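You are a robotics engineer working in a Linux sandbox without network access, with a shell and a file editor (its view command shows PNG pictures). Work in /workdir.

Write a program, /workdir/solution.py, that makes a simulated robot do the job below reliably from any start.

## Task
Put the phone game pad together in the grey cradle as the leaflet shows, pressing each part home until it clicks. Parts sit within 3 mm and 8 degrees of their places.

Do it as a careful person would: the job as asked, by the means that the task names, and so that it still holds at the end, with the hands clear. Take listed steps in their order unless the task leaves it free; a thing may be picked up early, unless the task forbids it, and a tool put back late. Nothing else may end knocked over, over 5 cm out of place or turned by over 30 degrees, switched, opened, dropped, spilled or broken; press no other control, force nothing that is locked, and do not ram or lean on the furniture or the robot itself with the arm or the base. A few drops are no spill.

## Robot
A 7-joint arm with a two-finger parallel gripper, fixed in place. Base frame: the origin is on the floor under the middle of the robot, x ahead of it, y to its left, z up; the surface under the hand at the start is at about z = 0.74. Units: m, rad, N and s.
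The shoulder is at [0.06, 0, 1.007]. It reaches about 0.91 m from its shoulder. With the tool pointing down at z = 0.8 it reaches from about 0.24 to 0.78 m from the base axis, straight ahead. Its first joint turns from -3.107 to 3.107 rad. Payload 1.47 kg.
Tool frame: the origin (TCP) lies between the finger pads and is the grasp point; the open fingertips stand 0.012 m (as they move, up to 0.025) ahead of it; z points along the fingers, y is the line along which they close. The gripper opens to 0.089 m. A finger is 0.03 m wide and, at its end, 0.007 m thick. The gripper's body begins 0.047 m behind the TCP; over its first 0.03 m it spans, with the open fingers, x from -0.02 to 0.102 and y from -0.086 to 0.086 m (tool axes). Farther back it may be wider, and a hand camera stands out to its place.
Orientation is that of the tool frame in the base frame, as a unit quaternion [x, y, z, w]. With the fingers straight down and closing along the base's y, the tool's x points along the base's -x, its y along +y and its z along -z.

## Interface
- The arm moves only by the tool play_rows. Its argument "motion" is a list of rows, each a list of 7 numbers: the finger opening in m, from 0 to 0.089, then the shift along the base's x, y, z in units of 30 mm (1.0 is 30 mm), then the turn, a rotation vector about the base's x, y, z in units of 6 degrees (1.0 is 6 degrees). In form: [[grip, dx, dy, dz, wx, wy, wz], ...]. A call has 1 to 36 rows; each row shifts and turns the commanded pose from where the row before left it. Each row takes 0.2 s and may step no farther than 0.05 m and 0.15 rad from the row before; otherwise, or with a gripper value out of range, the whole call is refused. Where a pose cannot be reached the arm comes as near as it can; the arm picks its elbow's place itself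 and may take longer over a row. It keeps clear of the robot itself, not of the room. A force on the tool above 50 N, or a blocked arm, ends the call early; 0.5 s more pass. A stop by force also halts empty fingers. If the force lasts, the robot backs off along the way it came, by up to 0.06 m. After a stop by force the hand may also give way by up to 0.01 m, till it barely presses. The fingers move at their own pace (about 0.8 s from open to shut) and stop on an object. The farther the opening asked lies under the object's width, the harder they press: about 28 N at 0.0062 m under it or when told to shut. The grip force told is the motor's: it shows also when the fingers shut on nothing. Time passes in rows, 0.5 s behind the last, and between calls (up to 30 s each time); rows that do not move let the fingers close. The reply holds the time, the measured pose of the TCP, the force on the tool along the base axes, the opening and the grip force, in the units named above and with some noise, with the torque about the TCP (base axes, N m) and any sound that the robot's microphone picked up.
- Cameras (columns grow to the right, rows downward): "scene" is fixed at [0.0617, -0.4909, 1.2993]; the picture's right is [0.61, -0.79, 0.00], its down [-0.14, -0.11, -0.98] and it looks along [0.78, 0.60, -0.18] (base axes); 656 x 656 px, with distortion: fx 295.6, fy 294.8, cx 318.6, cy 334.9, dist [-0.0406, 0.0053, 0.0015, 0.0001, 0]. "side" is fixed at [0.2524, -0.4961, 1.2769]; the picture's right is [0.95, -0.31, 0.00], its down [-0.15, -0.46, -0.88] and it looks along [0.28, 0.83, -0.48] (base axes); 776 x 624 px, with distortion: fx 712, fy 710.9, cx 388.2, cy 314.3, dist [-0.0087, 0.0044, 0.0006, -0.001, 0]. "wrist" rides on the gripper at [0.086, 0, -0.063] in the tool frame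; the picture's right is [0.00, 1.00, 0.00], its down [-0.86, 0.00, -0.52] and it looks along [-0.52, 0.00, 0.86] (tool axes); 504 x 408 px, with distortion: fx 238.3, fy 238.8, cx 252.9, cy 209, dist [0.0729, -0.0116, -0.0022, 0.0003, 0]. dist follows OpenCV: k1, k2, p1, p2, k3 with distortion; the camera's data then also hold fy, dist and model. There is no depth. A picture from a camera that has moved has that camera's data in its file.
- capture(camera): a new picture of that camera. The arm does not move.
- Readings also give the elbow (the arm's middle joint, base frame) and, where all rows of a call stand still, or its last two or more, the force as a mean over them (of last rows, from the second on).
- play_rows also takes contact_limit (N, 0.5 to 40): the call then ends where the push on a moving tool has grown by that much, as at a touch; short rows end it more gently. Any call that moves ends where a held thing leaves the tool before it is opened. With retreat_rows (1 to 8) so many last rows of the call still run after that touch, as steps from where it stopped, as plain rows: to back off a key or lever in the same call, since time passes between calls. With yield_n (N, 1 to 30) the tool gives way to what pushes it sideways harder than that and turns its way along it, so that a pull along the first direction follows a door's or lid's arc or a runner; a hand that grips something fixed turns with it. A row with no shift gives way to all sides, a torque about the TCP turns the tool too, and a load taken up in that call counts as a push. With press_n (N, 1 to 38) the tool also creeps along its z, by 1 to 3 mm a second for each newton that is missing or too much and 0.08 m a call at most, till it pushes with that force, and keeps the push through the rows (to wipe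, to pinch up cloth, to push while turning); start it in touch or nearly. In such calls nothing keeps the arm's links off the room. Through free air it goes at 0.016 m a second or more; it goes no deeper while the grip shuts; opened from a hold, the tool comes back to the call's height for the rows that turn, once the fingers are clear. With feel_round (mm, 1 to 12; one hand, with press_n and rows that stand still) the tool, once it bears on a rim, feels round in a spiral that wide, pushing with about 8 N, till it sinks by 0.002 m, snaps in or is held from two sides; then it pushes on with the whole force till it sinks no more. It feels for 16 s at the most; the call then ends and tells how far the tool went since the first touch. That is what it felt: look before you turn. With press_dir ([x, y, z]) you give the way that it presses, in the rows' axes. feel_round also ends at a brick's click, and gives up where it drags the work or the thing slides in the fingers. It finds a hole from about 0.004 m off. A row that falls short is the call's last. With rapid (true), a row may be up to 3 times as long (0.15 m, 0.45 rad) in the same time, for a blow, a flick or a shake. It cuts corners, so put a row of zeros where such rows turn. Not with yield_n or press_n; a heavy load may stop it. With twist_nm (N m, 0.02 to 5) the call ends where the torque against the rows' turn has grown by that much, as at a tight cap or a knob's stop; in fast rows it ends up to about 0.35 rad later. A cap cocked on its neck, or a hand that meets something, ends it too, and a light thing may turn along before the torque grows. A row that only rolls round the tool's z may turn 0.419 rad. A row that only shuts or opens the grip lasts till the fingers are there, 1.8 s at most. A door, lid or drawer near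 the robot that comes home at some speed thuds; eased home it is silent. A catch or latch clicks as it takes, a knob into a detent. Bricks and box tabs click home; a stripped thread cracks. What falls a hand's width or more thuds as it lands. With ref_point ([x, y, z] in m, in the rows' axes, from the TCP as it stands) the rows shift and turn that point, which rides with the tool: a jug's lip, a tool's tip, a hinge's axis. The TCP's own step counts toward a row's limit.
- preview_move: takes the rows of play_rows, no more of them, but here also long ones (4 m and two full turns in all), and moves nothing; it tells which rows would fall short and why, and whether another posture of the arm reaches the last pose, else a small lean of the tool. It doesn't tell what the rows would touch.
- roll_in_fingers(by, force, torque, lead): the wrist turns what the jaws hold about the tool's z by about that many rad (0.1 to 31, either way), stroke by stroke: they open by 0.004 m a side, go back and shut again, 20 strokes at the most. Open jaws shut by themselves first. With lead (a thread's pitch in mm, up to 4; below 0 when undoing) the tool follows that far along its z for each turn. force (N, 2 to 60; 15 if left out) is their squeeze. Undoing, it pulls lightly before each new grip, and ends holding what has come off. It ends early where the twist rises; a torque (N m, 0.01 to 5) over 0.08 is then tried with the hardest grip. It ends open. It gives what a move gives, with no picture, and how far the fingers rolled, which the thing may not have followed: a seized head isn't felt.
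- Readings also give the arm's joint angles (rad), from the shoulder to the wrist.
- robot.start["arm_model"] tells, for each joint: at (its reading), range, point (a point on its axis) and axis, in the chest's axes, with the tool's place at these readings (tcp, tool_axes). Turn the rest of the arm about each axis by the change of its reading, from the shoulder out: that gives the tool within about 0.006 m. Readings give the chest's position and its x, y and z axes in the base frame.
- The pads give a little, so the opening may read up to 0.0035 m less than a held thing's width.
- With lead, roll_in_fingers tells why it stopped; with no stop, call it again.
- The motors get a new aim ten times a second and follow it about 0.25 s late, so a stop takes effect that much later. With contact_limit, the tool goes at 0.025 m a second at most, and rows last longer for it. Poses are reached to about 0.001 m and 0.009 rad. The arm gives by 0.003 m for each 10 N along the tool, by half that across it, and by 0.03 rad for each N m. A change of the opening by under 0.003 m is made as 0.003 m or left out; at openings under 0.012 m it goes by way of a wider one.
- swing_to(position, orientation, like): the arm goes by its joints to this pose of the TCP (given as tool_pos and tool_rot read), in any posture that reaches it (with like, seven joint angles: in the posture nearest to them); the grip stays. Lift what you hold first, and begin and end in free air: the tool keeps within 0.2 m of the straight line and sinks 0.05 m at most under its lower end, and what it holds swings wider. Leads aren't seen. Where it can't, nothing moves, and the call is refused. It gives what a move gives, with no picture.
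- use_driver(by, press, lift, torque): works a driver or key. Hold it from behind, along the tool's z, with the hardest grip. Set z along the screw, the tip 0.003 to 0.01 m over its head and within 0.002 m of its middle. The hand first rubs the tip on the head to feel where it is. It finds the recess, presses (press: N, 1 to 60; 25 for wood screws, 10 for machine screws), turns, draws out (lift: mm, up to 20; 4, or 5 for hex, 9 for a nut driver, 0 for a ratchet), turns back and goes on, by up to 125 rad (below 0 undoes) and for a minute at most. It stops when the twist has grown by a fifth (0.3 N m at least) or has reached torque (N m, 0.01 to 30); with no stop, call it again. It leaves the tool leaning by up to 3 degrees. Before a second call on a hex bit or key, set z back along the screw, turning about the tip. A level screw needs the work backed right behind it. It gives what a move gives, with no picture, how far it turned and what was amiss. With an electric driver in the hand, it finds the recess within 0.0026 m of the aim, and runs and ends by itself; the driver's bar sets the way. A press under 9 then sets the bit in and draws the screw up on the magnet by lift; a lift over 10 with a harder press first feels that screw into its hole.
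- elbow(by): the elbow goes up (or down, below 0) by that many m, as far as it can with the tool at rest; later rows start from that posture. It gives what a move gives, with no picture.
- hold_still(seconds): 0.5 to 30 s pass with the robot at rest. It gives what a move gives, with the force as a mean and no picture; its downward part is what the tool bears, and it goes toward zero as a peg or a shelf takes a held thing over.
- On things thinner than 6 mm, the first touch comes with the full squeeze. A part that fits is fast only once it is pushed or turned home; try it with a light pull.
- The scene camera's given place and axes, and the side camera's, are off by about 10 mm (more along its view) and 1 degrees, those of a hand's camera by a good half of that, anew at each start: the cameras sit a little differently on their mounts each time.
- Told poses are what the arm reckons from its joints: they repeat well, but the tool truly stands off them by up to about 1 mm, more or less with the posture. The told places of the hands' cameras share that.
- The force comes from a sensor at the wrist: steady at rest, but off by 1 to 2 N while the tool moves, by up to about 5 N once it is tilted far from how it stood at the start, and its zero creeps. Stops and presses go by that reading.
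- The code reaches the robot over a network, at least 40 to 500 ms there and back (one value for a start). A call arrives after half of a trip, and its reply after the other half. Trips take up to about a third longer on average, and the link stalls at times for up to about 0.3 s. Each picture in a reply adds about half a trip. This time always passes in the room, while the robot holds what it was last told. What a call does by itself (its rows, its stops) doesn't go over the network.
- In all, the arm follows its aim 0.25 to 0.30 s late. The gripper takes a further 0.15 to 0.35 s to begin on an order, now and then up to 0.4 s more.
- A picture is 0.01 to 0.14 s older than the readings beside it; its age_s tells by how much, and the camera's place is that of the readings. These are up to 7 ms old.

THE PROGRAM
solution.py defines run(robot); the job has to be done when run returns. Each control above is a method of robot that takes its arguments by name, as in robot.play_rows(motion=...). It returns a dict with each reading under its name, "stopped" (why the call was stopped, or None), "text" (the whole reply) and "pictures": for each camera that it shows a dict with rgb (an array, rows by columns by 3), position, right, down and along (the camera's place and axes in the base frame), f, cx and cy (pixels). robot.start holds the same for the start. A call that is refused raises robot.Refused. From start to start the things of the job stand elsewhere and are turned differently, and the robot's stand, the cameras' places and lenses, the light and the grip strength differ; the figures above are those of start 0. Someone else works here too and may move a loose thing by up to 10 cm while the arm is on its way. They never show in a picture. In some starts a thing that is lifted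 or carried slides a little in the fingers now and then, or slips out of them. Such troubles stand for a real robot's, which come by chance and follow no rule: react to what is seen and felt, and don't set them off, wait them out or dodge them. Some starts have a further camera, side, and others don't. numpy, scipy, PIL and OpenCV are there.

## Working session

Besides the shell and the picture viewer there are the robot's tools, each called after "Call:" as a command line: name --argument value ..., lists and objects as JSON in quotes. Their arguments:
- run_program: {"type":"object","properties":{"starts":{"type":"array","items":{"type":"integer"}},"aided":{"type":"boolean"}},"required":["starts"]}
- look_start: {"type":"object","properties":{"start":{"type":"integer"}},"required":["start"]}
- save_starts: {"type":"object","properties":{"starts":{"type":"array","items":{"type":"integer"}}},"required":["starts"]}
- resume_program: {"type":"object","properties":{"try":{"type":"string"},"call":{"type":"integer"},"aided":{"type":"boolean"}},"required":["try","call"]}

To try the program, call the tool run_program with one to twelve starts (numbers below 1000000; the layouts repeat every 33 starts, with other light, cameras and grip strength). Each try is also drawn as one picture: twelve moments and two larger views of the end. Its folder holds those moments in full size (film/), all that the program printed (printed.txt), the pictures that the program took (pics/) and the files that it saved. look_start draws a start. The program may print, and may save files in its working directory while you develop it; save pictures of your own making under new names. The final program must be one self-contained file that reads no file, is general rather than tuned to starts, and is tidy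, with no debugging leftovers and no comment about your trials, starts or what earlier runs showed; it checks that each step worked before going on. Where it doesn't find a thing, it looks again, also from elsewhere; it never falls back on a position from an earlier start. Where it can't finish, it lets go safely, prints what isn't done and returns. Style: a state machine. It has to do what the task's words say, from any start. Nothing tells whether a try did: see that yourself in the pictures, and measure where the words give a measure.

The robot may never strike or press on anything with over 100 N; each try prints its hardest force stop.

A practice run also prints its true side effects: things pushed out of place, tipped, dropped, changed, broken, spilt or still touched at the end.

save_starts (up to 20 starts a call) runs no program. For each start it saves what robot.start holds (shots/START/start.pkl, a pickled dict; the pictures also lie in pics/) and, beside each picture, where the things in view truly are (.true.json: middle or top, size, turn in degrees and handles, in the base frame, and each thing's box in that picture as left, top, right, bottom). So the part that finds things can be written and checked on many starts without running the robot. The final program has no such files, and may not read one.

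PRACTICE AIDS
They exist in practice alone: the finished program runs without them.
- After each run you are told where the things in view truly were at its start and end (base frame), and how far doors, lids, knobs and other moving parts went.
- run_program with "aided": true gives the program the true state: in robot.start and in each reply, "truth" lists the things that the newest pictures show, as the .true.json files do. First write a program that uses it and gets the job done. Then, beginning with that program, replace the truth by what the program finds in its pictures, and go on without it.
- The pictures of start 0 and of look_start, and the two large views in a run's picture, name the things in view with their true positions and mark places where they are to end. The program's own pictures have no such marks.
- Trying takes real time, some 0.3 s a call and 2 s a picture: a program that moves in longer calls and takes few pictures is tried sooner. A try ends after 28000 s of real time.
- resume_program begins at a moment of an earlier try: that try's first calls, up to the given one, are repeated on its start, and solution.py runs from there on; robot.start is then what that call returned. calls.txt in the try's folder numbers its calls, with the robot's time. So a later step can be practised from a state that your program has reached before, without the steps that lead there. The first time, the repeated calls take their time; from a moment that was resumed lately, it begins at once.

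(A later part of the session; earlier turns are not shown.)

```bash
cd /workdir && cat src/a_geometry.py src/b_parts.py
```

```text
"""Assembles the phone game pad in its cradle, in the order of the leaflet.

Every part has a small solid model. The hand camera is calibrated on the cradle, parts are
found by colour and placed by fitting their model's edges to the pictures, grasps are chosen
against a model of the bench, and a state machine picks, seats and checks one part at a time.
Models and seats are given in mm; everything else is in m, rad and N.
"""
import itertools
from collections import namedtuple
from enum import Enum, auto
from functools import cached_property

import cv2
import numpy as np
from scipy.ndimage import maximum_filter1d
from scipy.spatial.transform import Rotation

MM = 1e-3
DEG = np.pi / 180
UP = np.array([0.0, 0.0, 1.0])


# ---------------------------------------------------------------- poses (4 x 4 matrices)

def pose(position=(0, 0, 0), rotation=None):
    T = np.eye(4)
    T[:3, 3] = position
    if rotation is not None:
        T[:3, :3] = rotation
    return T


def shift(x=0.0, y=0.0, z=0.0):
    return pose((x, y, z))


def turn(x=0.0, y=0.0, z=0.0):
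    return pose(rotation=cv2.Rodrigues(np.array([x, y, z], float))[0])


def nudge(step):
    """The pose of a shift and a rotation vector."""
    return shift(*step[:3]) @ turn(*step[3:6])


def inverse(T):
    return pose(-T[:3, 3] @ T[:3, :3], T[:3, :3].T)


def apply(T, points):
    return np.asarray(points) @ T[:3, :3].T + T[:3, 3]


def rotation_between(A, B):
    """The rotation vector, in base axes, that turns pose A into pose B."""
    return Rotation.from_matrix(B[:3, :3] @ A[:3, :3].T).as_rotvec()


def distance(A, B):
    return float(np.linalg.norm(A[:3, 3] - B[:3, 3]))


def yaw_of(T):
    return float(np.arctan2(T[1, 0], T[0, 0]))


def tilt_of(T):
    return float(np.arccos(np.clip(T[2, 2], -1, 1)))


def wrap(angle, period=2 * np.pi):
    return (angle + period / 2) % period - period / 2


def unit(v):
    return v / np.maximum(np.linalg.norm(v, axis=-1, keepdims=True), 1e-12)


def spread(span, pitch):
    """Even steps of about that pitch from -span to span."""
    return np.linspace(-1, 1, 2 * round(span / pitch) + 1) * span * (span > pitch / 2)


def combinations(*axes):
    return np.stack(np.meshgrid(*axes, indexing="ij"), -1).reshape(-1, len(axes)).astype(float)


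def solve(residuals, x, sigma, scale=0.5, rounds=4):
    """Robust least squares from x on, for parameters with the given prior spread round zero."""
    sigma = np.asarray(sigma, float)
    for _ in range(rounds):
        r, weight = residuals(x)
        J = np.stack([(residuals(x + 1e-5 * e)[0] - r) / 1e-5 for e in np.eye(len(x))], 1)
        weight = weight / (1 + (r / scale) ** 2) / scale ** 2
        H = J.T @ (J * weight[:, None]) + np.diag(sigma ** -2.0)
        x = x - np.linalg.solve(H, J.T @ (r * weight) + x / sigma ** 2)
    return x


# ---------------------------------------------------------------- solid models

class Block:
    """An upright convex piece, in mm: a disc (size is one number) or a rounded box.

    It may taper to the size `top`, which `skew` sets off. A `cut` block is taken out of the
    blocks listed before it.
    """

    def __init__(self, size, z, paint, at=(0, 0), corner=0, top=None, skew=(0, 0), cut=False):
        self.paint, self.cut = paint, cut
        rims = self.outline(size, corner), self.outline(size if top is None else top, corner) + skew
        rims = [np.c_[rim + at, np.full(len(rim), height)] * MM for rim, height in zip(rims, z)]
        self.vertices = np.vstack(rims)
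        sides = unit(np.cross(np.roll(rims[0], -1, 0) - rims[0], rims[1] - rims[0]))
        self.normals = np.vstack([sides, UP, -UP])
        self.offsets = np.r_[np.sum(sides * rims[0], 1), z[1] * MM, -z[0] * MM]

    @staticmethod
    def outline(size, corner):
        if np.isscalar(size):
            a = np.arange(16) * np.pi / 8
            return np.c_[np.cos(a), np.sin(a)] * size * 0.506
        points = []
        for k, signs in enumerate([(1, 1), (-1, 1), (-1, -1), (1, -1)]):
            for a in (k + np.linspace(0, 1, 4 if corner else 1)) * np.pi / 2:
                points.append((np.array(size) / 2 - corner) * signs
                              + corner * np.array([np.cos(a), np.sin(a)]))
        return np.array(points)


class Solid:
    """A body made of blocks, with ray casting and the edges that a camera can see."""

    def __init__(self, *blocks, spacing=2.0):
        self.blocks = blocks
        self.vertices = np.vstack([b.vertices for b in blocks])
        self.normals = np.vstack([b.normals for b in blocks])
        self.offsets = np.concatenate([b.offsets for b in blocks])
        self.first = np.cumsum([0] + [len(b.offsets) for b in blocks])[:-1]
        self.filled = np.array([not b.cut for b in blocks])
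        self.paints = np.array([b.paint for b in blocks] + [""])
        self.hull = np.vstack([b.vertices for b in blocks if not b.cut])
        self.low, self.high = self.hull.min(0), self.hull.max(0)
        self.centre = (self.low + self.high) / 2
        self.radius = float(np.linalg.norm(self.hull - self.centre, axis=1).max())
        self.marks = self._mark_edges(spacing * MM)
        self.skin = np.vstack([self.hull, self.mark_points(self.marks)[0][::3]])

    def _mark_edges(self, spacing):
        """Rows of (vertex, vertex, fraction, face, face); the faces flank an upright edge."""
        marks, base = [], 0
        for block, face in zip(self.blocks, self.first):
            n = len(block.vertices) // 2
            for rim in (0, n):
                ring = block.vertices[rim:rim + n]
                run = np.r_[0, np.cumsum(np.linalg.norm(np.roll(ring, -1, 0) - ring, axis=1))]
                count = max(8, round(run[-1] / spacing))
                for u in np.interp((np.arange(count) + 0.4) / count * run[-1], run, range(n + 1)):
                    marks.append((base + rim + int(u), base + rim + (int(u) + 1) % n, u % 1, 0, 0))
            count = round((block.vertices[n, 2] - block.vertices[0, 2]) / spacing)
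            for k, step in itertools.product(range(n), range(count)):
                marks.append((base + k, base + n + k, (step + 0.5) / count,
                              face + k, face + (k - 1) % n))
            base += 2 * n
        marks = np.array(marks)
        points = self.mark_points(marks)[0]
        around = combinations(*[(-1, 1)] * 3) * 0.04 * MM
        return marks[np.any([self.contains(points + d) for d in around], 0)]

    def mark_points(self, marks):
        a, b = self.vertices[marks[:, 0].astype(int)], self.vertices[marks[:, 1].astype(int)]
        return a + (b - a) * marks[:, 2:3], unit(b - a)

    def _last_block(self, within):
        return within.shape[-1] - 1 - np.argmax(within[..., ::-1], -1)

    def contains(self, points):
        within = np.maximum.reduceat(points @ self.normals.T - self.offsets, self.first, 1) < 0
        return within.any(1) & self.filled[self._last_block(within)]

    def cast(self, eye, rays):
        """For each ray from the eye: the distance to the body (inf for a miss) and the block."""
        slope = (rays @ self.normals.T).astype(np.float32)
        slope[np.abs(slope) < 1e-9] = 1e-9
        t = (self.offsets - self.normals @ eye).astype(np.float32) / slope
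        enter = np.maximum.reduceat(np.where(slope < 0, t, -np.inf), self.first, 1)
        leave = np.minimum.reduceat(np.where(slope > 0, t, np.inf), self.first, 1)
        hits = np.where(self.filled, enter, leave) + 5e-6
        within = (hits[:, :, None] > enter[:, None]) & (hits[:, :, None] < leave[:, None])
        block = self._last_block(within)
        hits[~(within.any(2) & self.filled[block] & (enter < leave) & (hits > 0))] = np.inf
        rows, nearest = np.arange(len(rays)), hits.argmin(1)
        depth = hits[rows, nearest]
        return depth, np.where(np.isfinite(depth), block[rows, nearest], -1)

    def edges(self, eye, pixel):
        """The edge marks that show from the eye, where a pixel spans that angle."""
        facing = self.normals @ eye > self.offsets
        a, b = self.marks[:, 3].astype(int), self.marks[:, 4].astype(int)
        marks = self.marks[(a == b) | (facing[a] != facing[b])]
        points, tangents = self.mark_points(marks)
        ranges = np.linalg.norm(points - eye, axis=1)
        rays = unit(points - eye)
        seen = (self.cast(eye, rays)[0] > ranges - 0.4 * MM) \
            & (np.abs(np.sum(rays * tangents, 1)) < 0.95)
        marks, points, tangents, ranges, rays = (v[seen] for v in (marks, points, tangents, ranges, rays))
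        across = unit(np.cross(rays, tangents))
        sides = []
        for sign in (-1, 1):
            beside = unit(rays + sign * pixel * across)
            depth, block = self.cast(eye, beside)
            reach = np.minimum(depth, 10.0)
            level = np.abs(eye[2] + beside[:, 2] * reach - points[:, 2]) < 0.12 * MM
            sides.append((self.paints[block], level, reach - ranges))
        (paint_a, level_a, gap_a), (paint_b, level_b, gap_b) = sides
        differ = (paint_a != paint_b) | (level_a != level_b) | (np.abs(gap_a - gap_b) > 3 * MM)
        allowed = np.where(marks[:, 3] == marks[:, 4], 2.5, 7) * MM
        keep = differ & (np.minimum(np.abs(gap_a), np.abs(gap_b)) < allowed)
        return Edges(points[keep], tangents[keep], across[keep])


Edges = namedtuple("Edges", "points tangents across")


def about_middle(solid, T, motion):
    """The pose of a solid after a motion about its middle, along the base's axes."""
    centre = apply(T, solid.centre)
    return shift(*centre) @ motion @ shift(*-centre) @ T


# ---------------------------------------------------------------- the parts and their seats
# The pad frame lies on the bench under the middle of the cradle: x runs along the cradle
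# and y toward its CLIP SIDE. Each model stands on z = 0 the way it sits in the pad.

def mirrored(x, y):
    return [(x, y), (-x, y)]


def corners(x, y):
    return mirrored(x, y) + mirrored(x, -y)


STICK_PLACES = mirrored(21, -9)
BUTTON_PLACES = {"orange": (46, 14), "teal": (66, 14), "white": (42, -8), "purple": (62, -8)}

UPRIGHT, UPSIDE_DOWN = np.eye(4), turn(x=np.pi)
ON_FRONT, ON_BACK, ON_END = turn(x=np.pi / 2), turn(x=-np.pi / 2), turn(y=np.pi / 2)


class Kind:
    """A kind of part. The fingers take it by its first block.

    turns: how many ways round it fits (0: any way); rests: how it can lie on the bench;
    floors: the heights in mm of what it may lie on (bench, card, riser); drop: how many mm above
    its seat it may be let go; release: by how many mm the fingers may open there.
    """

    def __init__(self, name, turns, *blocks, spacing=1.2, rests=(UPRIGHT,), floors=(0, 4), drop=0, release=3):
        self.name, self.turns, self.rests = name, turns, rests
        self.drop, self.release = drop * MM, release * MM
        self.solid = Solid(*blocks, spacing=spacing)
        self.floors = np.array(floors) * MM

    def resting(self, rest, place, yaw):
        """Its pose when it lies on a point with its middle above it."""
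        under = np.r_[apply(rest, self.solid.centre)[:2], apply(rest, self.solid.hull)[:, 2].min()]
        return shift(*place) @ turn(z=yaw) @ shift(*-under) @ rest

    @property
    def flip(self):
        """The motion in its own frame that swaps its top and its bottom."""
        return about_middle(self.solid, UPRIGHT, UPSIDE_DOWN)

    def yaws(self, rest, step):
        """The yaws at which a resting pose looks different."""
        period = 2 * np.pi if abs(rest[2, 2]) < 0.99 else 2 * np.pi / self.turns if self.turns else step
        return np.arange(0, period - 1e-6, step)


def button(colour, width, height, bevel=0.8):
    paint = "pale" if colour == "white" else colour
    return Kind(colour + " button", 0,
                Block(width, (bevel, height - bevel), paint),
                Block(width - 2 * bevel, (0, bevel), paint, top=width),
                Block(width, (height - bevel, height), paint, top=width - 2 * bevel),
                spacing=1.0, rests=(UPRIGHT, ON_FRONT))


CRADLE = Kind(
    "cradle", 1,
    Block((196, 96), (0, 11.8), "grey", corner=6),
    Block((56.2, 11.4), (11.8, 11.95), "white", at=(0, 41.05)),
    *[Block(6.4, (11.8, 12.6), "white", at=at) for at in corners(89.5, 39)],
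    *[Block((20, 8), (11.8, 18.2), "grey", at=at) for at in corners(44, 33.5)],
    *[Block((20, 8), (18.2, 20), "grey", at=at, top=(20, 6.2), skew=(0, np.copysign(0.9, at[1])))
      for at in corners(44, 33.5)],
    *[Block((8, 16), (11.8, 18.2), "grey", at=at) for at in mirrored(81.5, 0)],
    *[Block((8, 16), (18.2, 20), "grey", at=at, top=(6.2, 16), skew=(np.copysign(0.9, at[0]), 0))
      for at in mirrored(81.5, 0)],
    spacing=3)
HOLDER = Kind(
    "clip holder", 2,
    Block((42, 19.2), (0, 13), "any", corner=2),
    Block((30.4, 7.4), (13, 13.05), "black"),
    floors=(4,))
LEAFLET = Kind(
    "leaflet", 1,
    *[Block((108, 102), (-2, 0), "any", at=(x, y)) for x in (-162, -54, 54, 162) for y in (51, 153, 255)],
    spacing=20)
BUMP = Kind("bump", 2, Block((44, 18), (-30, 0.5), "any"), spacing=20)  # stands for what a finger has met
SHELL = Kind(
    "shell", 1,
    Block((154, 58), (0, 11.5), "black", corner=12.5),
    Block((150, 53.5), (11.5, 13), "black", corner=10.5),
    Block((147, 50), (4.5, 13), "black", corner=8.5, cut=True),
    Block((50.8, 32.6), (2, 4.5), "black", cut=True),
    *[Block((14.8, 24.6), (2, 4.5), "black", at=at, cut=True) for at in mirrored(53, 0)],
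    *[Block(7, (4.5, 14.3), "black", at=at) for at in mirrored(38, 11) + mirrored(38, -13)],
    *[Block(4, (14.3, 17.5), "white", at=at) for at in mirrored(38, 11)],
    *[Block(4, (17.5, 20), "white", at=at, top=1.5) for at in mirrored(38, 11)],
    spacing=2)
MOTOR = Kind(
    "motor", 2,
    Block((13.8, 23.8), (0, 10.6), "black", corner=1.5),
    Block((9, 12), (10.6, 10.7), "white"),
    *[Block((9, 3.3), (10.6, 10.7), "yellow", at=(0, y)) for y in (-9, 9)],
    rests=(UPRIGHT, ON_END, ON_FRONT, UPSIDE_DOWN))
CELL = Kind(
    "cell", 2,
    Block((50, 32), (0, 6.8), "pale"),
    *[Block((6.4, 32), (6.8, 6.9), "yellow", at=at) for at in mirrored(21.8, 0)],
    spacing=2, floors=(0, 4, 12), drop=1.5, release=1.6)
BOARD = Kind(
    "board", 1,
    Block((128, 42), (0, 1.5), "blue", corner=8),
    Block((10, 10), (1.5, 1.8), "black", at=(0, 12)),
    *[Block((20.7, 20.7), (1.5, 4.5), "white", at=at) for at in STICK_PLACES],
    *[Block((15.7, 15.7), (1.5, 4.5), "white", at=at, cut=True) for at in STICK_PLACES],
    *[Block(6.2, (1.5, 1.6), "yellow", at=at)
      for at in ((-54, 4), (46, 13), (56, 11), (42, -8), (58, -8), (0, 2))],
    spacing=2, floors=(0, 4, 12), drop=4.5)
STICK = Kind(
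    "stick module", 4,
    Block((14.8, 14.8), (0, 10), "pale"),
    Block((11, 11), (10, 10.1), "green"),
    Block(4, (10, 16), "pale"),
    rests=(UPRIGHT, ON_FRONT))
COVER = Kind(
    "cover", 1,
    Block((154, 58), (0, 17.5), "yellow", corner=12.4),
    *[Block(22.6, (0, 17.5), "yellow", at=at, cut=True) for at in STICK_PLACES],
    *[Block(10.4, (13, 17.5), "yellow", at=at, cut=True) for at in BUTTON_PLACES.values()],
    Block(9.4, (13, 17.5), "yellow", at=(0, 7), cut=True),
    Block((12.4, 12.4), (13, 17.5), "yellow", at=(-53.3, 1.8), cut=True),
    Block((22.6, 7), (13, 17.5), "yellow", at=(0, 21), cut=True),
    spacing=2)
KEY = Kind(
    "steering key", 4,
    Block((23.8, 23.8), (5.6, 12.7), "black", corner=5),
    Block((11, 11), (0, 5.6), "black"),
    *[Block(4.5, (12.7, 12.8), "grey", at=at) for at in ((8, 0), (-8, 0), (0, 8), (0, -8))],
    rests=(UPRIGHT, turn(x=40 * DEG), UPSIDE_DOWN))
CAP = Kind(
    "thumb cap", 0,
    Block(18.8, (14, 18), "black"),
    Block(10, (11.5, 14), "black", top=18.8),
    Block(10, (9, 11.5), "black"),
    Block(19.9, (2, 9), "black", top=10),
    Block(19.9, (0, 2), "black"),
    rests=(UPRIGHT, ON_FRONT, UPSIDE_DOWN))
CLIP = Kind(
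    "phone clip", 1,
    Block((29.8, 5.8), (5.2, 88), "black"),
    Block((22, 5.4), (0, 5.2), "black"),
    *[Block((28.6, 11.5), z, "orange", at=(0, -8.65)) for z in ((13.9, 18.3), (83.6, 88))],
    spacing=2, rests=(ON_FRONT, ON_BACK, ON_END, inverse(ON_END)))
RED_BUTTON = button("red", 8.8, 11.1)
BUTTONS = {paint: button(paint, 10, 11.9) for paint in BUTTON_PLACES}
TWO_ENDED = [RED_BUTTON, *BUTTONS.values()]  # they look alike either way up, but click only one way

Step = namedtuple("Step", "kind seat")


def step(part, x, y, z):
    return Step(part, shift(x * MM, y * MM, z * MM))


STEPS = [
    step(SHELL, 0, 0, 12),
    step(MOTOR, -53, 0, 14), step(MOTOR, 53, 0, 14), step(CELL, 0, 0, 14),
    step(BOARD, 0, 0, 26.3),
    step(STICK, -21, -9, 27.8), step(STICK, 21, -9, 27.8),
    step(COVER, 0, 0, 24),
    step(RED_BUTTON, 0, 7, 37), step(KEY, -53.6, 2, 37),
    *[step(BUTTONS[paint], *at, 37) for paint, at in BUTTON_PLACES.items()],
    step(CAP, -21, -9, 39), step(CAP, 21, -9, 39),
    step(CLIP, 0, 21, 37),
]

WIDEST = 0.089


def fingertip(opening):
    """How far the fingertips stand ahead of the TCP; the linkage advances them as they close."""
    return np.sqrt(0.055 ** 2 - (opening / 2 - 0.009) ** 2) - 0.03004


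def fingers(opening):
    """The two fingers in the tool frame."""
    tip, half = fingertip(opening) / MM, opening / 2 / MM
    return Solid(*[Block((width, outer - inner), (tip - back, tip - front), "any",
                         at=(0, side * (half + (inner + outer) / 2)))
                   for side in (-1, 1)
                   for width, inner, outer, front, back in ((31, -0.3, 7.5, -0.4, 39),
                                                            (26, 7, 15, 8, 39),
                                                            (38, 2, 50, 38, 75))],
                 spacing=50)
```

```bash
cd /workdir && cat src/c_vision.py src/e_arm.py
```

```text
# ---------------------------------------------------------------- pictures and model fitting

Matches = namedtuple("Matches", "points pixels normals weights expected")
Fit = namedtuple("Fit", "pose support")
LOCKED = 1e-6  # the freedom of a parameter that is to stay as it is


def sample(image, pixels, outside=0):
    return cv2.remap(image, pixels.astype(np.float32), None, cv2.INTER_LINEAR,
                     borderMode=cv2.BORDER_CONSTANT, borderValue=outside)


class View:
    """A picture with its camera. `covers` are the (solid, pose) pairs that ride in front of it."""

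    def __init__(self, picture, covers=()):
        self.rgb = np.asarray(picture["rgb"], np.float32)
        self.focus = np.array([picture["f"], picture.get("fy", picture["f"])])
        self.middle = np.array([picture["cx"], picture["cy"]])
        self.dist = np.array(picture.get("dist", np.zeros(5)), float)
        axes = np.array([picture[name] for name in ("right", "down", "along")], float).T
        self.pose = pose(picture["position"], Rotation.from_matrix(axes).as_matrix())
        self.covers = list(covers)

    @property
    def eye(self):
        return self.pose[:3, 3]

    def project(self, points, camera=None):
        local = apply(inverse(self.pose if camera is None else camera), points)
        depth = np.maximum(local[..., 2], np.hypot(local[..., 0], local[..., 1]) / 1.8 + 1e-6)
        x, y = local[..., 0] / depth, local[..., 1] / depth
        k1, k2, p1, p2, k3 = self.dist
        r2 = x * x + y * y
        gain = 1 + r2 * (k1 + r2 * (k2 + r2 * k3)) + 2 * (p1 * y + p2 * x)
        return np.stack([x * gain + p2 * r2, y * gain + p1 * r2], -1) * self.focus + self.middle

    def shows(self, pixels, border=3):
        size = np.array(self.rgb.shape[1::-1])
        return np.all((pixels > border) & (pixels < size - 1 - border), -1)

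    def hides(self, points, covers=()):
        hidden = np.zeros(len(points), bool)
        rays, ranges = unit(points - self.eye), np.linalg.norm(points - self.eye, axis=1)
        for solid, T in self.covers + list(covers):
            centre = apply(T, solid.centre) - self.eye
            near = centre @ centre - (rays @ centre) ** 2 < solid.radius ** 2
            if near.any():
                depths = solid.cast(apply(inverse(T), self.eye), rays[near] @ T[:3, :3])[0]
                hidden[near] |= depths < ranges[near] - 0.5 * MM
        return hidden

    def outline(self, solid, T, border, covers):
        """Points on the solid's edges that show, their pixels, the ways along them and how many count."""
        edges = solid.edges(apply(inverse(T), self.eye), 0.8 / self.focus[0])
        points = apply(T, edges.points)
        pixels = self.project(points)
        across = edges.across @ T[:3, :3].T * 0.4 * MM
        hidden = self.hides(np.vstack([points + across, points - across]), covers)
        seen = self.shows(pixels, border) & ~hidden.reshape(2, -1).any(0)
        ahead = self.project(apply(T, edges.points + 0.1 * MM * edges.tangents))
        return edges.points[seen], pixels[seen], unit(ahead - pixels)[seen], max(seen.sum(), 0.4 * len(seen))

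    @cached_property
    def structure(self):
        """The products of the picture's slopes, summed over the colours."""
        gx, gy = (cv2.Sobel(self.rgb, cv2.CV_32F, *order, scale=0.22) for order in ((1, 0), (0, 1)))
        return np.dstack([(gx * gx).sum(2), (gx * gy).sum(2), (gy * gy).sum(2)])

    def contrast(self, solid, T, steps, covers):
        """The share of the solid's edges that the picture has, after each small step about its middle."""
        local, pixels, along, expected = self.outline(solid, T, 6, covers)
        if not len(local):
            return np.zeros(len(steps))
        some = slice(None, None, 1 + len(local) // 150)
        flow = np.array([self.project(apply(about_middle(solid, T, nudge(1e-4 * way)), local[some])) - pixels[some]
                         for way in np.eye(6)], np.float32) / 1e-4
        tx, ty = along[some].T.astype(np.float32)
        shares = []
        for batch in np.array_split(steps.astype(np.float32), 1 + len(steps) // 2000):
            xx, xy, yy = cv2.split(sample(self.structure, pixels[some] + np.tensordot(batch, flow, 1)))
            lengthwise = np.abs(xx * tx ** 2 + 2 * xy * tx * ty + yy * ty ** 2)
            strength = (np.sqrt(np.abs(xx + yy - lengthwise)) - np.sqrt(lengthwise)).clip(0)
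            shares.append((strength / (strength + 12)).mean(1))
        return np.concatenate(shares) * len(local) / expected

    def match(self, solid, T, reach, covers=()):
        """Looks for the solid's edges up to `reach` pixels from where pose T puts them."""
        local, pixels, along, expected = self.outline(solid, T, reach + 3, covers)
        if not len(local):
            return Matches(local, pixels, along, np.zeros(0), expected)
        normals = along[:, ::-1] * (-1, 1)
        offsets = np.arange(-reach - 1, reach + 1.1, 0.25)
        line = pixels[:, None] + offsets[:, None] * normals[:, None]
        profile = sum(cv2.remap(self.rgb, (line + k * along[:, None]).astype(np.float32), None,
                                cv2.INTER_CUBIC) for k in (-1, 0, 1)) / 3
        step = np.linalg.norm(profile[:, 6:] - profile[:, :-6], axis=2)
        offsets = offsets[4:-4]
        peaks = (step[:, 1:-1] > step[:, :-2]) & (step[:, 1:-1] >= step[:, 2:])
        merit = peaks * step[:, 1:-1] * np.exp(-0.85 * (offsets / reach) ** 2)
        best = merit.argmax(1)
        before, top, after = (step[np.arange(len(best)), best + k] for k in range(3))
        offset = offsets[best] + 0.125 * (before - after) / np.minimum(before - 2 * top + after, -1e-6)
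        found = merit.max(1) > 5
        return Matches(local[found], (pixels + offset[:, None] * normals)[found], normals[found],
                       np.minimum(1, top[found] / 30), expected)

    def misfit(self, matches, T, camera=None):
        pixels = self.project(apply(T, matches.points), camera)
        return np.sum((pixels - matches.pixels) * matches.normals, 1)


def fit(solid, guess, views, sigma, frame=None, reaches=(3, 2, 1.5), covers=()):
    """Moves a solid onto its edges in the views; sigma is the freedom along and about `frame`."""
    frame = shift(*apply(guess, solid.centre)) if frame is None else frame
    local = inverse(frame) @ guess

    def residuals(x):
        T = frame @ nudge(x) @ local
        return (np.concatenate([view.misfit(m, T) for view, m in zip(views, matches)]),
                np.concatenate([m.weights for m in matches]))

    x = np.zeros(6)
    for reach in reaches:
        matches = [view.match(solid, frame @ nudge(x) @ local, reach, covers) for view in views]
        x = solve(residuals, x, sigma)
    misfits, weights = residuals(x)
    support = np.sum(weights * (np.abs(misfits) < 0.8)) / max(1, sum(m.expected for m in matches))
    return Fit(frame @ nudge(x) @ local, float(support))


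def scan(solid, guess, views, steps, covers=(), count=1):
    """The poses, a few well apart, that the edges in the views favour among steps from a guess."""
    shares = np.mean([view.contrast(solid, guess, steps, covers) for view in views], 0)
    found = []
    for _ in range(count):
        best = shares.argmax()
        found.append(Fit(about_middle(solid, guess, nudge(steps[best])), shares[best]))
        shares[np.linalg.norm((steps - steps[best]) * np.repeat((1, solid.radius), 3), axis=1) < 2.5 * MM] = 0
    return found


# ---------------------------------------------------------------- the cradle

BENCH_HEIGHT = 0.74

# How the cradle and what lies round it look: x range, y range, blueness, log brightness
CRADLE_SCENE = [
    ((-0.40, 0.37), (-0.16, 0.22), -0.6, 0.15),
    ((-0.32, 0.345), (-0.07, 0.21), 0.5, -0.6),
    ((-0.29, 0.315), (0.10, 0.195), -0.4, -0.2),
    ((-0.29, -0.12), (-0.058, 0.065), -0.4, 0.2),
    ((0.135, 0.31), (-0.058, 0.065), -0.4, 0.2),
    ((-0.098, 0.098), (-0.048, 0.048), 0.0, 0.0),
    ((-0.028, 0.028), (0.0355, 0.0465), -0.1, 0.7),
]


def grid(xs, ys, z=0.0):
    x, y = np.meshgrid(xs, ys)
    return np.stack([x, y, np.full_like(x, z)], -1)


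def correlate_cradle(view, frames, span, window, cell):
    """The best match, within `span` of any of the frames, of a window of the cradle's scene."""
    xs, ys = (np.arange(low, high, cell) for low, high in window)
    template = np.zeros((len(ys), len(xs), 2), np.float32)
    for (x0, x1), (y0, y1), *tones in CRADLE_SCENE:
        template[np.ix_((ys >= y0) & (ys < y1), (xs >= x0) & (xs < x1))] = tones
    logs = np.log(cv2.GaussianBlur(view.rgb, None, 0.8) + 8)
    tones = np.dstack([logs[..., 2] - logs[..., 0], logs.mean(2)])
    steps = round(span / cell)
    ground = grid(*[axis[0] + cell * np.arange(-steps, len(axis) + steps) for axis in (xs, ys)], 0.011)
    best = Fit(None, -1.0)
    for frame in frames:
        flat = sample(tones, view.project(apply(frame, ground)), np.median(tones, (0, 1)).tolist())
        flat += (np.indices(flat.shape).sum(0) % 2).astype(np.float32) * 0.02
        _, score, _, place = cv2.minMaxLoc(cv2.matchTemplate(flat, template, cv2.TM_CCOEFF_NORMED))
        if score > best.support:
            best = Fit(frame @ shift(*(np.array(place) - steps) * cell), score)
    return best


def spot_cradle(view):
    """A rough pose of the cradle from a distant view."""
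    frames = [shift(0.2, 0, BENCH_HEIGHT) @ turn(z=yaw * DEG) for yaw in range(0, 360, 5)]
    return correlate_cradle(view, frames, 0.8, CRADLE_SCENE[0][:2], 6 * MM)


def fit_cradle(view, guess, span, slack):
    """The pose of the cradle as one close view has it, within a span and some slack in yaw."""
    sigma, found = [6 * MM] * 3 + [0.015, 0.015, 0.02], []
    for height in np.arange(-20, 21, 5) * MM:
        frames = [guess @ shift(z=height) @ turn(z=yaw) for yaw in np.arange(-slack, slack + 0.01, 1.5 * DEG)]
        near = correlate_cradle(view, frames, span, ((-0.115, 0.115), (-0.062, 0.07)), 1.5 * MM).pose
        steps = combinations(spread(0.03, 1.5 * MM), spread(4 * MM, MM), 0, 0, 0, spread(DEG, DEG))
        steps[:, :3] = steps[:, :3] @ near[:3, :3].T
        found.append(scan(CRADLE.solid, near, [view], steps)[0])
    tries = [fit(CRADLE.solid, T, [view], sigma, reaches=(5, 4, 3, 2))
             for T, _ in sorted(found, key=lambda f: -f.support)[:4]]
    return fit(CRADLE.solid, max(tries, key=lambda f: f.support).pose, [view], sigma)


def calibrate(views, seen, height):
    """The correction of the hand camera's mount, the pad frame, and how well they explain all views.

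    `seen` holds the fit of the cradle that each view gives by itself; `height` is the bench's.
    """
    supports = np.array([found.support for found in seen])
    trusted = supports >= min(0.8 * supports.max(), np.sort(supports)[-3])
    seen = [found.pose for found in seen]
    start = shift(*np.median([T[:2, 3] for T in seen], 0), height) @ turn(z=yaw_of(seen[supports.argmax()]))

    def cameras(x):
        return [shift(*slip) @ view.pose @ nudge(x[6:12]) for view, slip in zip(views, x[12:].reshape(-1, 3))]

    def residuals(x):
        pad = start @ nudge(x[:6])
        return (np.concatenate([view.misfit(m, pad, camera)
                                for view, m, camera in zip(views, matches, cameras(x))]),
                np.concatenate([m.weights * trust for m, trust in zip(matches, trusted)]))

    sigma = [0.01, 0.01, LOCKED, 2e-4, 2e-4, 0.05] + [0.01] * 3 + [0.02] * 3 + [0.03 * MM] * 3 * len(views)
    x = np.zeros(len(sigma))
    for scale in (10, 2, 0.5, 0.5, 0.5):
        matches = [view.match(CRADLE.solid, T, 2) for view, T in zip(views, seen)]
        x = solve(residuals, x, sigma, scale)
        if scale < 10:
            seen = [view.pose @ inverse(camera) @ start @ nudge(x[:6]) for view, camera in zip(views, cameras(x))]
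            trusted[:] = True
    misfits, weights = residuals(x)
    support = np.sum(weights * (np.abs(misfits) < 0.8)) / sum(m.expected for m in matches)
    return nudge(x[6:12]), start @ nudge(x[:6]), support


# ---------------------------------------------------------------- the arm

POINTING_DOWN = turn(y=np.pi)
CAMERA_IN_TOOL = shift(0.0863, 0, -0.0637) @ turn(y=-0.5433) @ turn(z=np.pi / 2)


def hand_down(yaw, lean=0.0):
    """The tool pointing down with its camera looking along `yaw`, leaning that way by `lean`."""
    return turn(z=yaw) @ turn(y=-lean) @ POINTING_DOWN


class Setback(Exception):
    """Something did not go as planned."""


class Kinematics:
    """The arm's model, for many postures at a time."""

    def __init__(self, start):
        model = start["arm_model"]
        chest = pose(start["chest position"], np.array(start["chest axes"]).T)
        self.rest, self.limits = np.array(model["at"]), np.array(model["range"])
        self.points = apply(chest, model["point"])
        self.axes = unit(np.array(model["axis"]) @ chest[:3, :3].T)
        self.crosses = [np.cross(np.eye(3), axis) for axis in self.axes]
        axes = Rotation.from_matrix(np.array(model["tool_axes"]).T).as_matrix()
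        self.tool = chest @ pose(model["tcp"], axes)
        self.shoulder = self.points[1]

    def forward(self, joints):
        """Tool poses, and a point and the direction of each joint's axis."""
        T = np.tile(np.eye(4), (len(joints), 1, 1))
        points, axes = [], []
        for angle, point, axis, K in zip((joints - self.rest).T, self.points, self.axes, self.crosses):
            points.append(T[:, :3, :3] @ point + T[:, :3, 3])
            axes.append(T[:, :3, :3] @ axis)
            link = np.tile(np.eye(4), (len(joints), 1, 1))
            link[:, :3, :3] += np.sin(angle)[:, None, None] * K + (1 - np.cos(angle))[:, None, None] * (K @ K)
            link[:, :3, 3] = point - link[:, :3, :3] @ point
            T = T @ link
        return T @ self.tool, np.stack(points, 1), np.stack(axes, 1)

    def postures(self, targets):
        """Elbow-up joint angles for each tool pose and how awkward they are, inf if they fall short."""
        wrists = np.array([[0, 1.2, 0], [0, -0.5, 0], [1.4, 0.6, -1.4], [-1.4, 0.6, 1.4]])
        count = len(targets)
        targets = np.repeat(np.array(targets), len(wrists), 0)
        flanges = targets[:, :3, 3] - 0.25 * targets[:, :3, 2] - self.shoulder
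        joints = np.c_[np.tile([0, 0.5, 0, 1.8], (len(targets), 1)), np.tile(wrists, (count, 1))]
        joints[:, 0] = np.arctan2(flanges[:, 1], flanges[:, 0])
        joints[:, 6] += np.pi + joints[:, 0] - np.arctan2(-targets[:, 0, 1], targets[:, 1, 1])
        lowest, highest = self.limits[:6, 0] + 0.08, self.limits[:6, 1] - 0.08
        lowest[3:], highest[4] = (0.65, -1.8, -0.8), 1.8
        for _ in range(40):
            tools, points, axes = self.forward(joints)
            turns = Rotation.from_matrix(targets[:, :3, :3] @ tools[:, :3, :3].transpose(0, 2, 1))
            error = np.c_[targets[:, :3, 3] - tools[:, :3, 3], 0.3 * turns.as_rotvec()]
            Jt = np.concatenate([np.cross(axes, tools[:, None, :3, 3] - points), 0.3 * axes], 2)
            J = Jt.transpose(0, 2, 1)
            upright = -0.3 * joints[..., None] * (np.arange(7) == 2)[:, None]
            gain = np.linalg.solve(J @ Jt + 2e-5 * np.eye(6), error[..., None] - J @ upright)
            change = (upright + Jt @ gain)[..., 0]
            joints += change * 0.3 / np.maximum(np.abs(change).max(1, keepdims=True), 0.3)
            joints[:, :6] = np.clip(joints[:, :6], lowest, highest)
        joints[:, 6] = wrap(joints[:, 6])
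        reached = (np.linalg.norm(error, axis=1) < 0.5 * MM) & (np.abs(joints[:, 2]) < 0.8) \
            & (np.abs(joints[:, 6]) < self.limits[6, 1] - 0.12) & (points[:, 5, 2] > BENCH_HEIGHT + 0.1)
        twist, elbow, roll, wrist = np.abs(joints[:, 2:6]).T
        strains = 2 * twist + 0.2 * roll + 4 * np.maximum(0, elbow - 2.55) + np.maximum(0, 0.4 - wrist)
        strains[~reached] = np.inf
        best = strains.reshape(count, -1).argmin(1) + len(wrists) * np.arange(count)
        return joints[best], strains[best]

    def strains(self, targets):
        """How awkward the poses are, inf if not reached with some to spare; like ones are solved once."""
        targets = np.array(targets).reshape(-1, 4, 4)
        targets[:, :3, 3] += 0.008 * unit(targets[:, :3, 3] - self.shoulder)
        near = np.linalg.norm(targets[:, :3, 3] - 0.27 * targets[:, :3, 2] - self.shoulder, axis=1) < 0.8
        strains = np.full(len(targets), np.inf)
        if near.any():
            _, first, alike = np.unique(np.round(targets[near, :3].reshape(-1, 12) * 100), axis=0,
                                        return_index=True, return_inverse=True)
            strains[near] = self.postures(targets[near][first])[1][alike.ravel()]
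        return strains


class Arm:
    """The robot's controls in terms of poses.

    `tool` is the measured pose. Rows count from the commanded one, which is not told: `aim` is
    its estimate, a running mean over the last `landings` in free air.
    """

    def __init__(self, robot):
        self.robot = robot
        self.reading = robot.start
        self.kinematics = Kinematics(robot.start)
        self.aim, self.landings = self.tool, 1
        self.grip = WIDEST
        self.mount = np.eye(4)
        self.sounds = []

    @property
    def tool(self):
        return pose(self.reading["tool_pos"], Rotation.from_quat(self.reading["tool_rot"]).as_matrix())

    @property
    def joints(self):
        return np.array(self.reading["joint angles"])

    @property
    def opening(self):
        return self.reading["opening"]

    def note(self, reading):
        self.reading = self.listen(reading)
        return reading["stopped"]

    def listen(self, reply):
        self.sounds += [reply["heard"]] if reply.get("heard") else []
        return reply

    def row(self, offset=np.zeros(3), rotation=np.zeros(3)):
        return [float(v) for v in (self.grip, *offset / 0.03, *rotation / (6 * DEG))]

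    def move(self, *targets, stride=0.045, rest=0, **options):
        """Goes through the poses in straight lines and tells why it was stopped, if it was."""
        rows = []
        for target in targets:
            offset, rotation = target[:3, 3] - self.aim[:3, 3], rotation_between(self.aim, target)
            count = int(max(np.linalg.norm(offset) / stride, np.linalg.norm(rotation) / 0.145)) + 1
            rows += [self.row(offset / count, rotation / count)] * count
            self.aim = target
        stopped = self.note(self.robot.play_rows(motion=rows + [self.row()] * rest, **options))
        self.land(stopped or distance(self.aim, self.tool) > 1.8 * MM)
        return stopped

    def land(self, astray):
        """Draws the aim toward the measured pose, all the way if the motion did not end as told."""
        self.landings = 1 if astray else min(self.landings + 1, 5)
        error = np.r_[self.tool[:3, 3] - self.aim[:3, 3], rotation_between(self.aim, self.tool)] / self.landings
        self.aim = pose(self.aim[:3, 3] + error[:3], (turn(*error[3:]) @ self.aim)[:3, :3])

    def go(self, *targets, **options):
        """A move that nothing is expected to stop."""
        if self.move(*targets, **options):
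            raise Setback(self.reading["stopped"])

    def is_at(self, target, slack=1):
        return distance(self.tool, target) < 3 * MM * slack \
            and np.linalg.norm(rotation_between(self.tool, target)) < 0.03 * slack

    def raise_elbow(self):
        """Brings the elbow back up, from where it has drifted to the side."""
        if abs(self.joints[2]) > 0.6:
            self.note(self.robot.elbow(by=0.3))
            self.land(astray=True)

    def press(self, force, rows=5, **options):
        self.note(self.robot.play_rows(motion=[self.row()] * rows, press_n=force,
                                       press_dir=[0, 0, -1], **options))
        self.land(astray=True)

    def ease(self):
        """Takes the load off after a press, so that the hand does not spring when it comes free."""
        self.press(1, rows=7, yield_n=1)

        self.grip = float(np.clip(opening, 0, WIDEST))
        self.note(self.robot.play_rows(motion=[self.row()]))

    def look(self):
        """A picture of the hand camera, placed by the tool's reading and the calibrated mount."""
        view = View(self.listen(self.robot.capture(camera="wrist"))["pictures"]["wrist"])
        view.tool = pose(self.tool[:3, 3], view.pose[:3, :3] @ CAMERA_IN_TOOL[:3, :3].T)
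        view.pose = view.tool @ CAMERA_IN_TOOL @ self.mount
        view.covers = [(fingers(self.opening), view.tool)]
        return view
```

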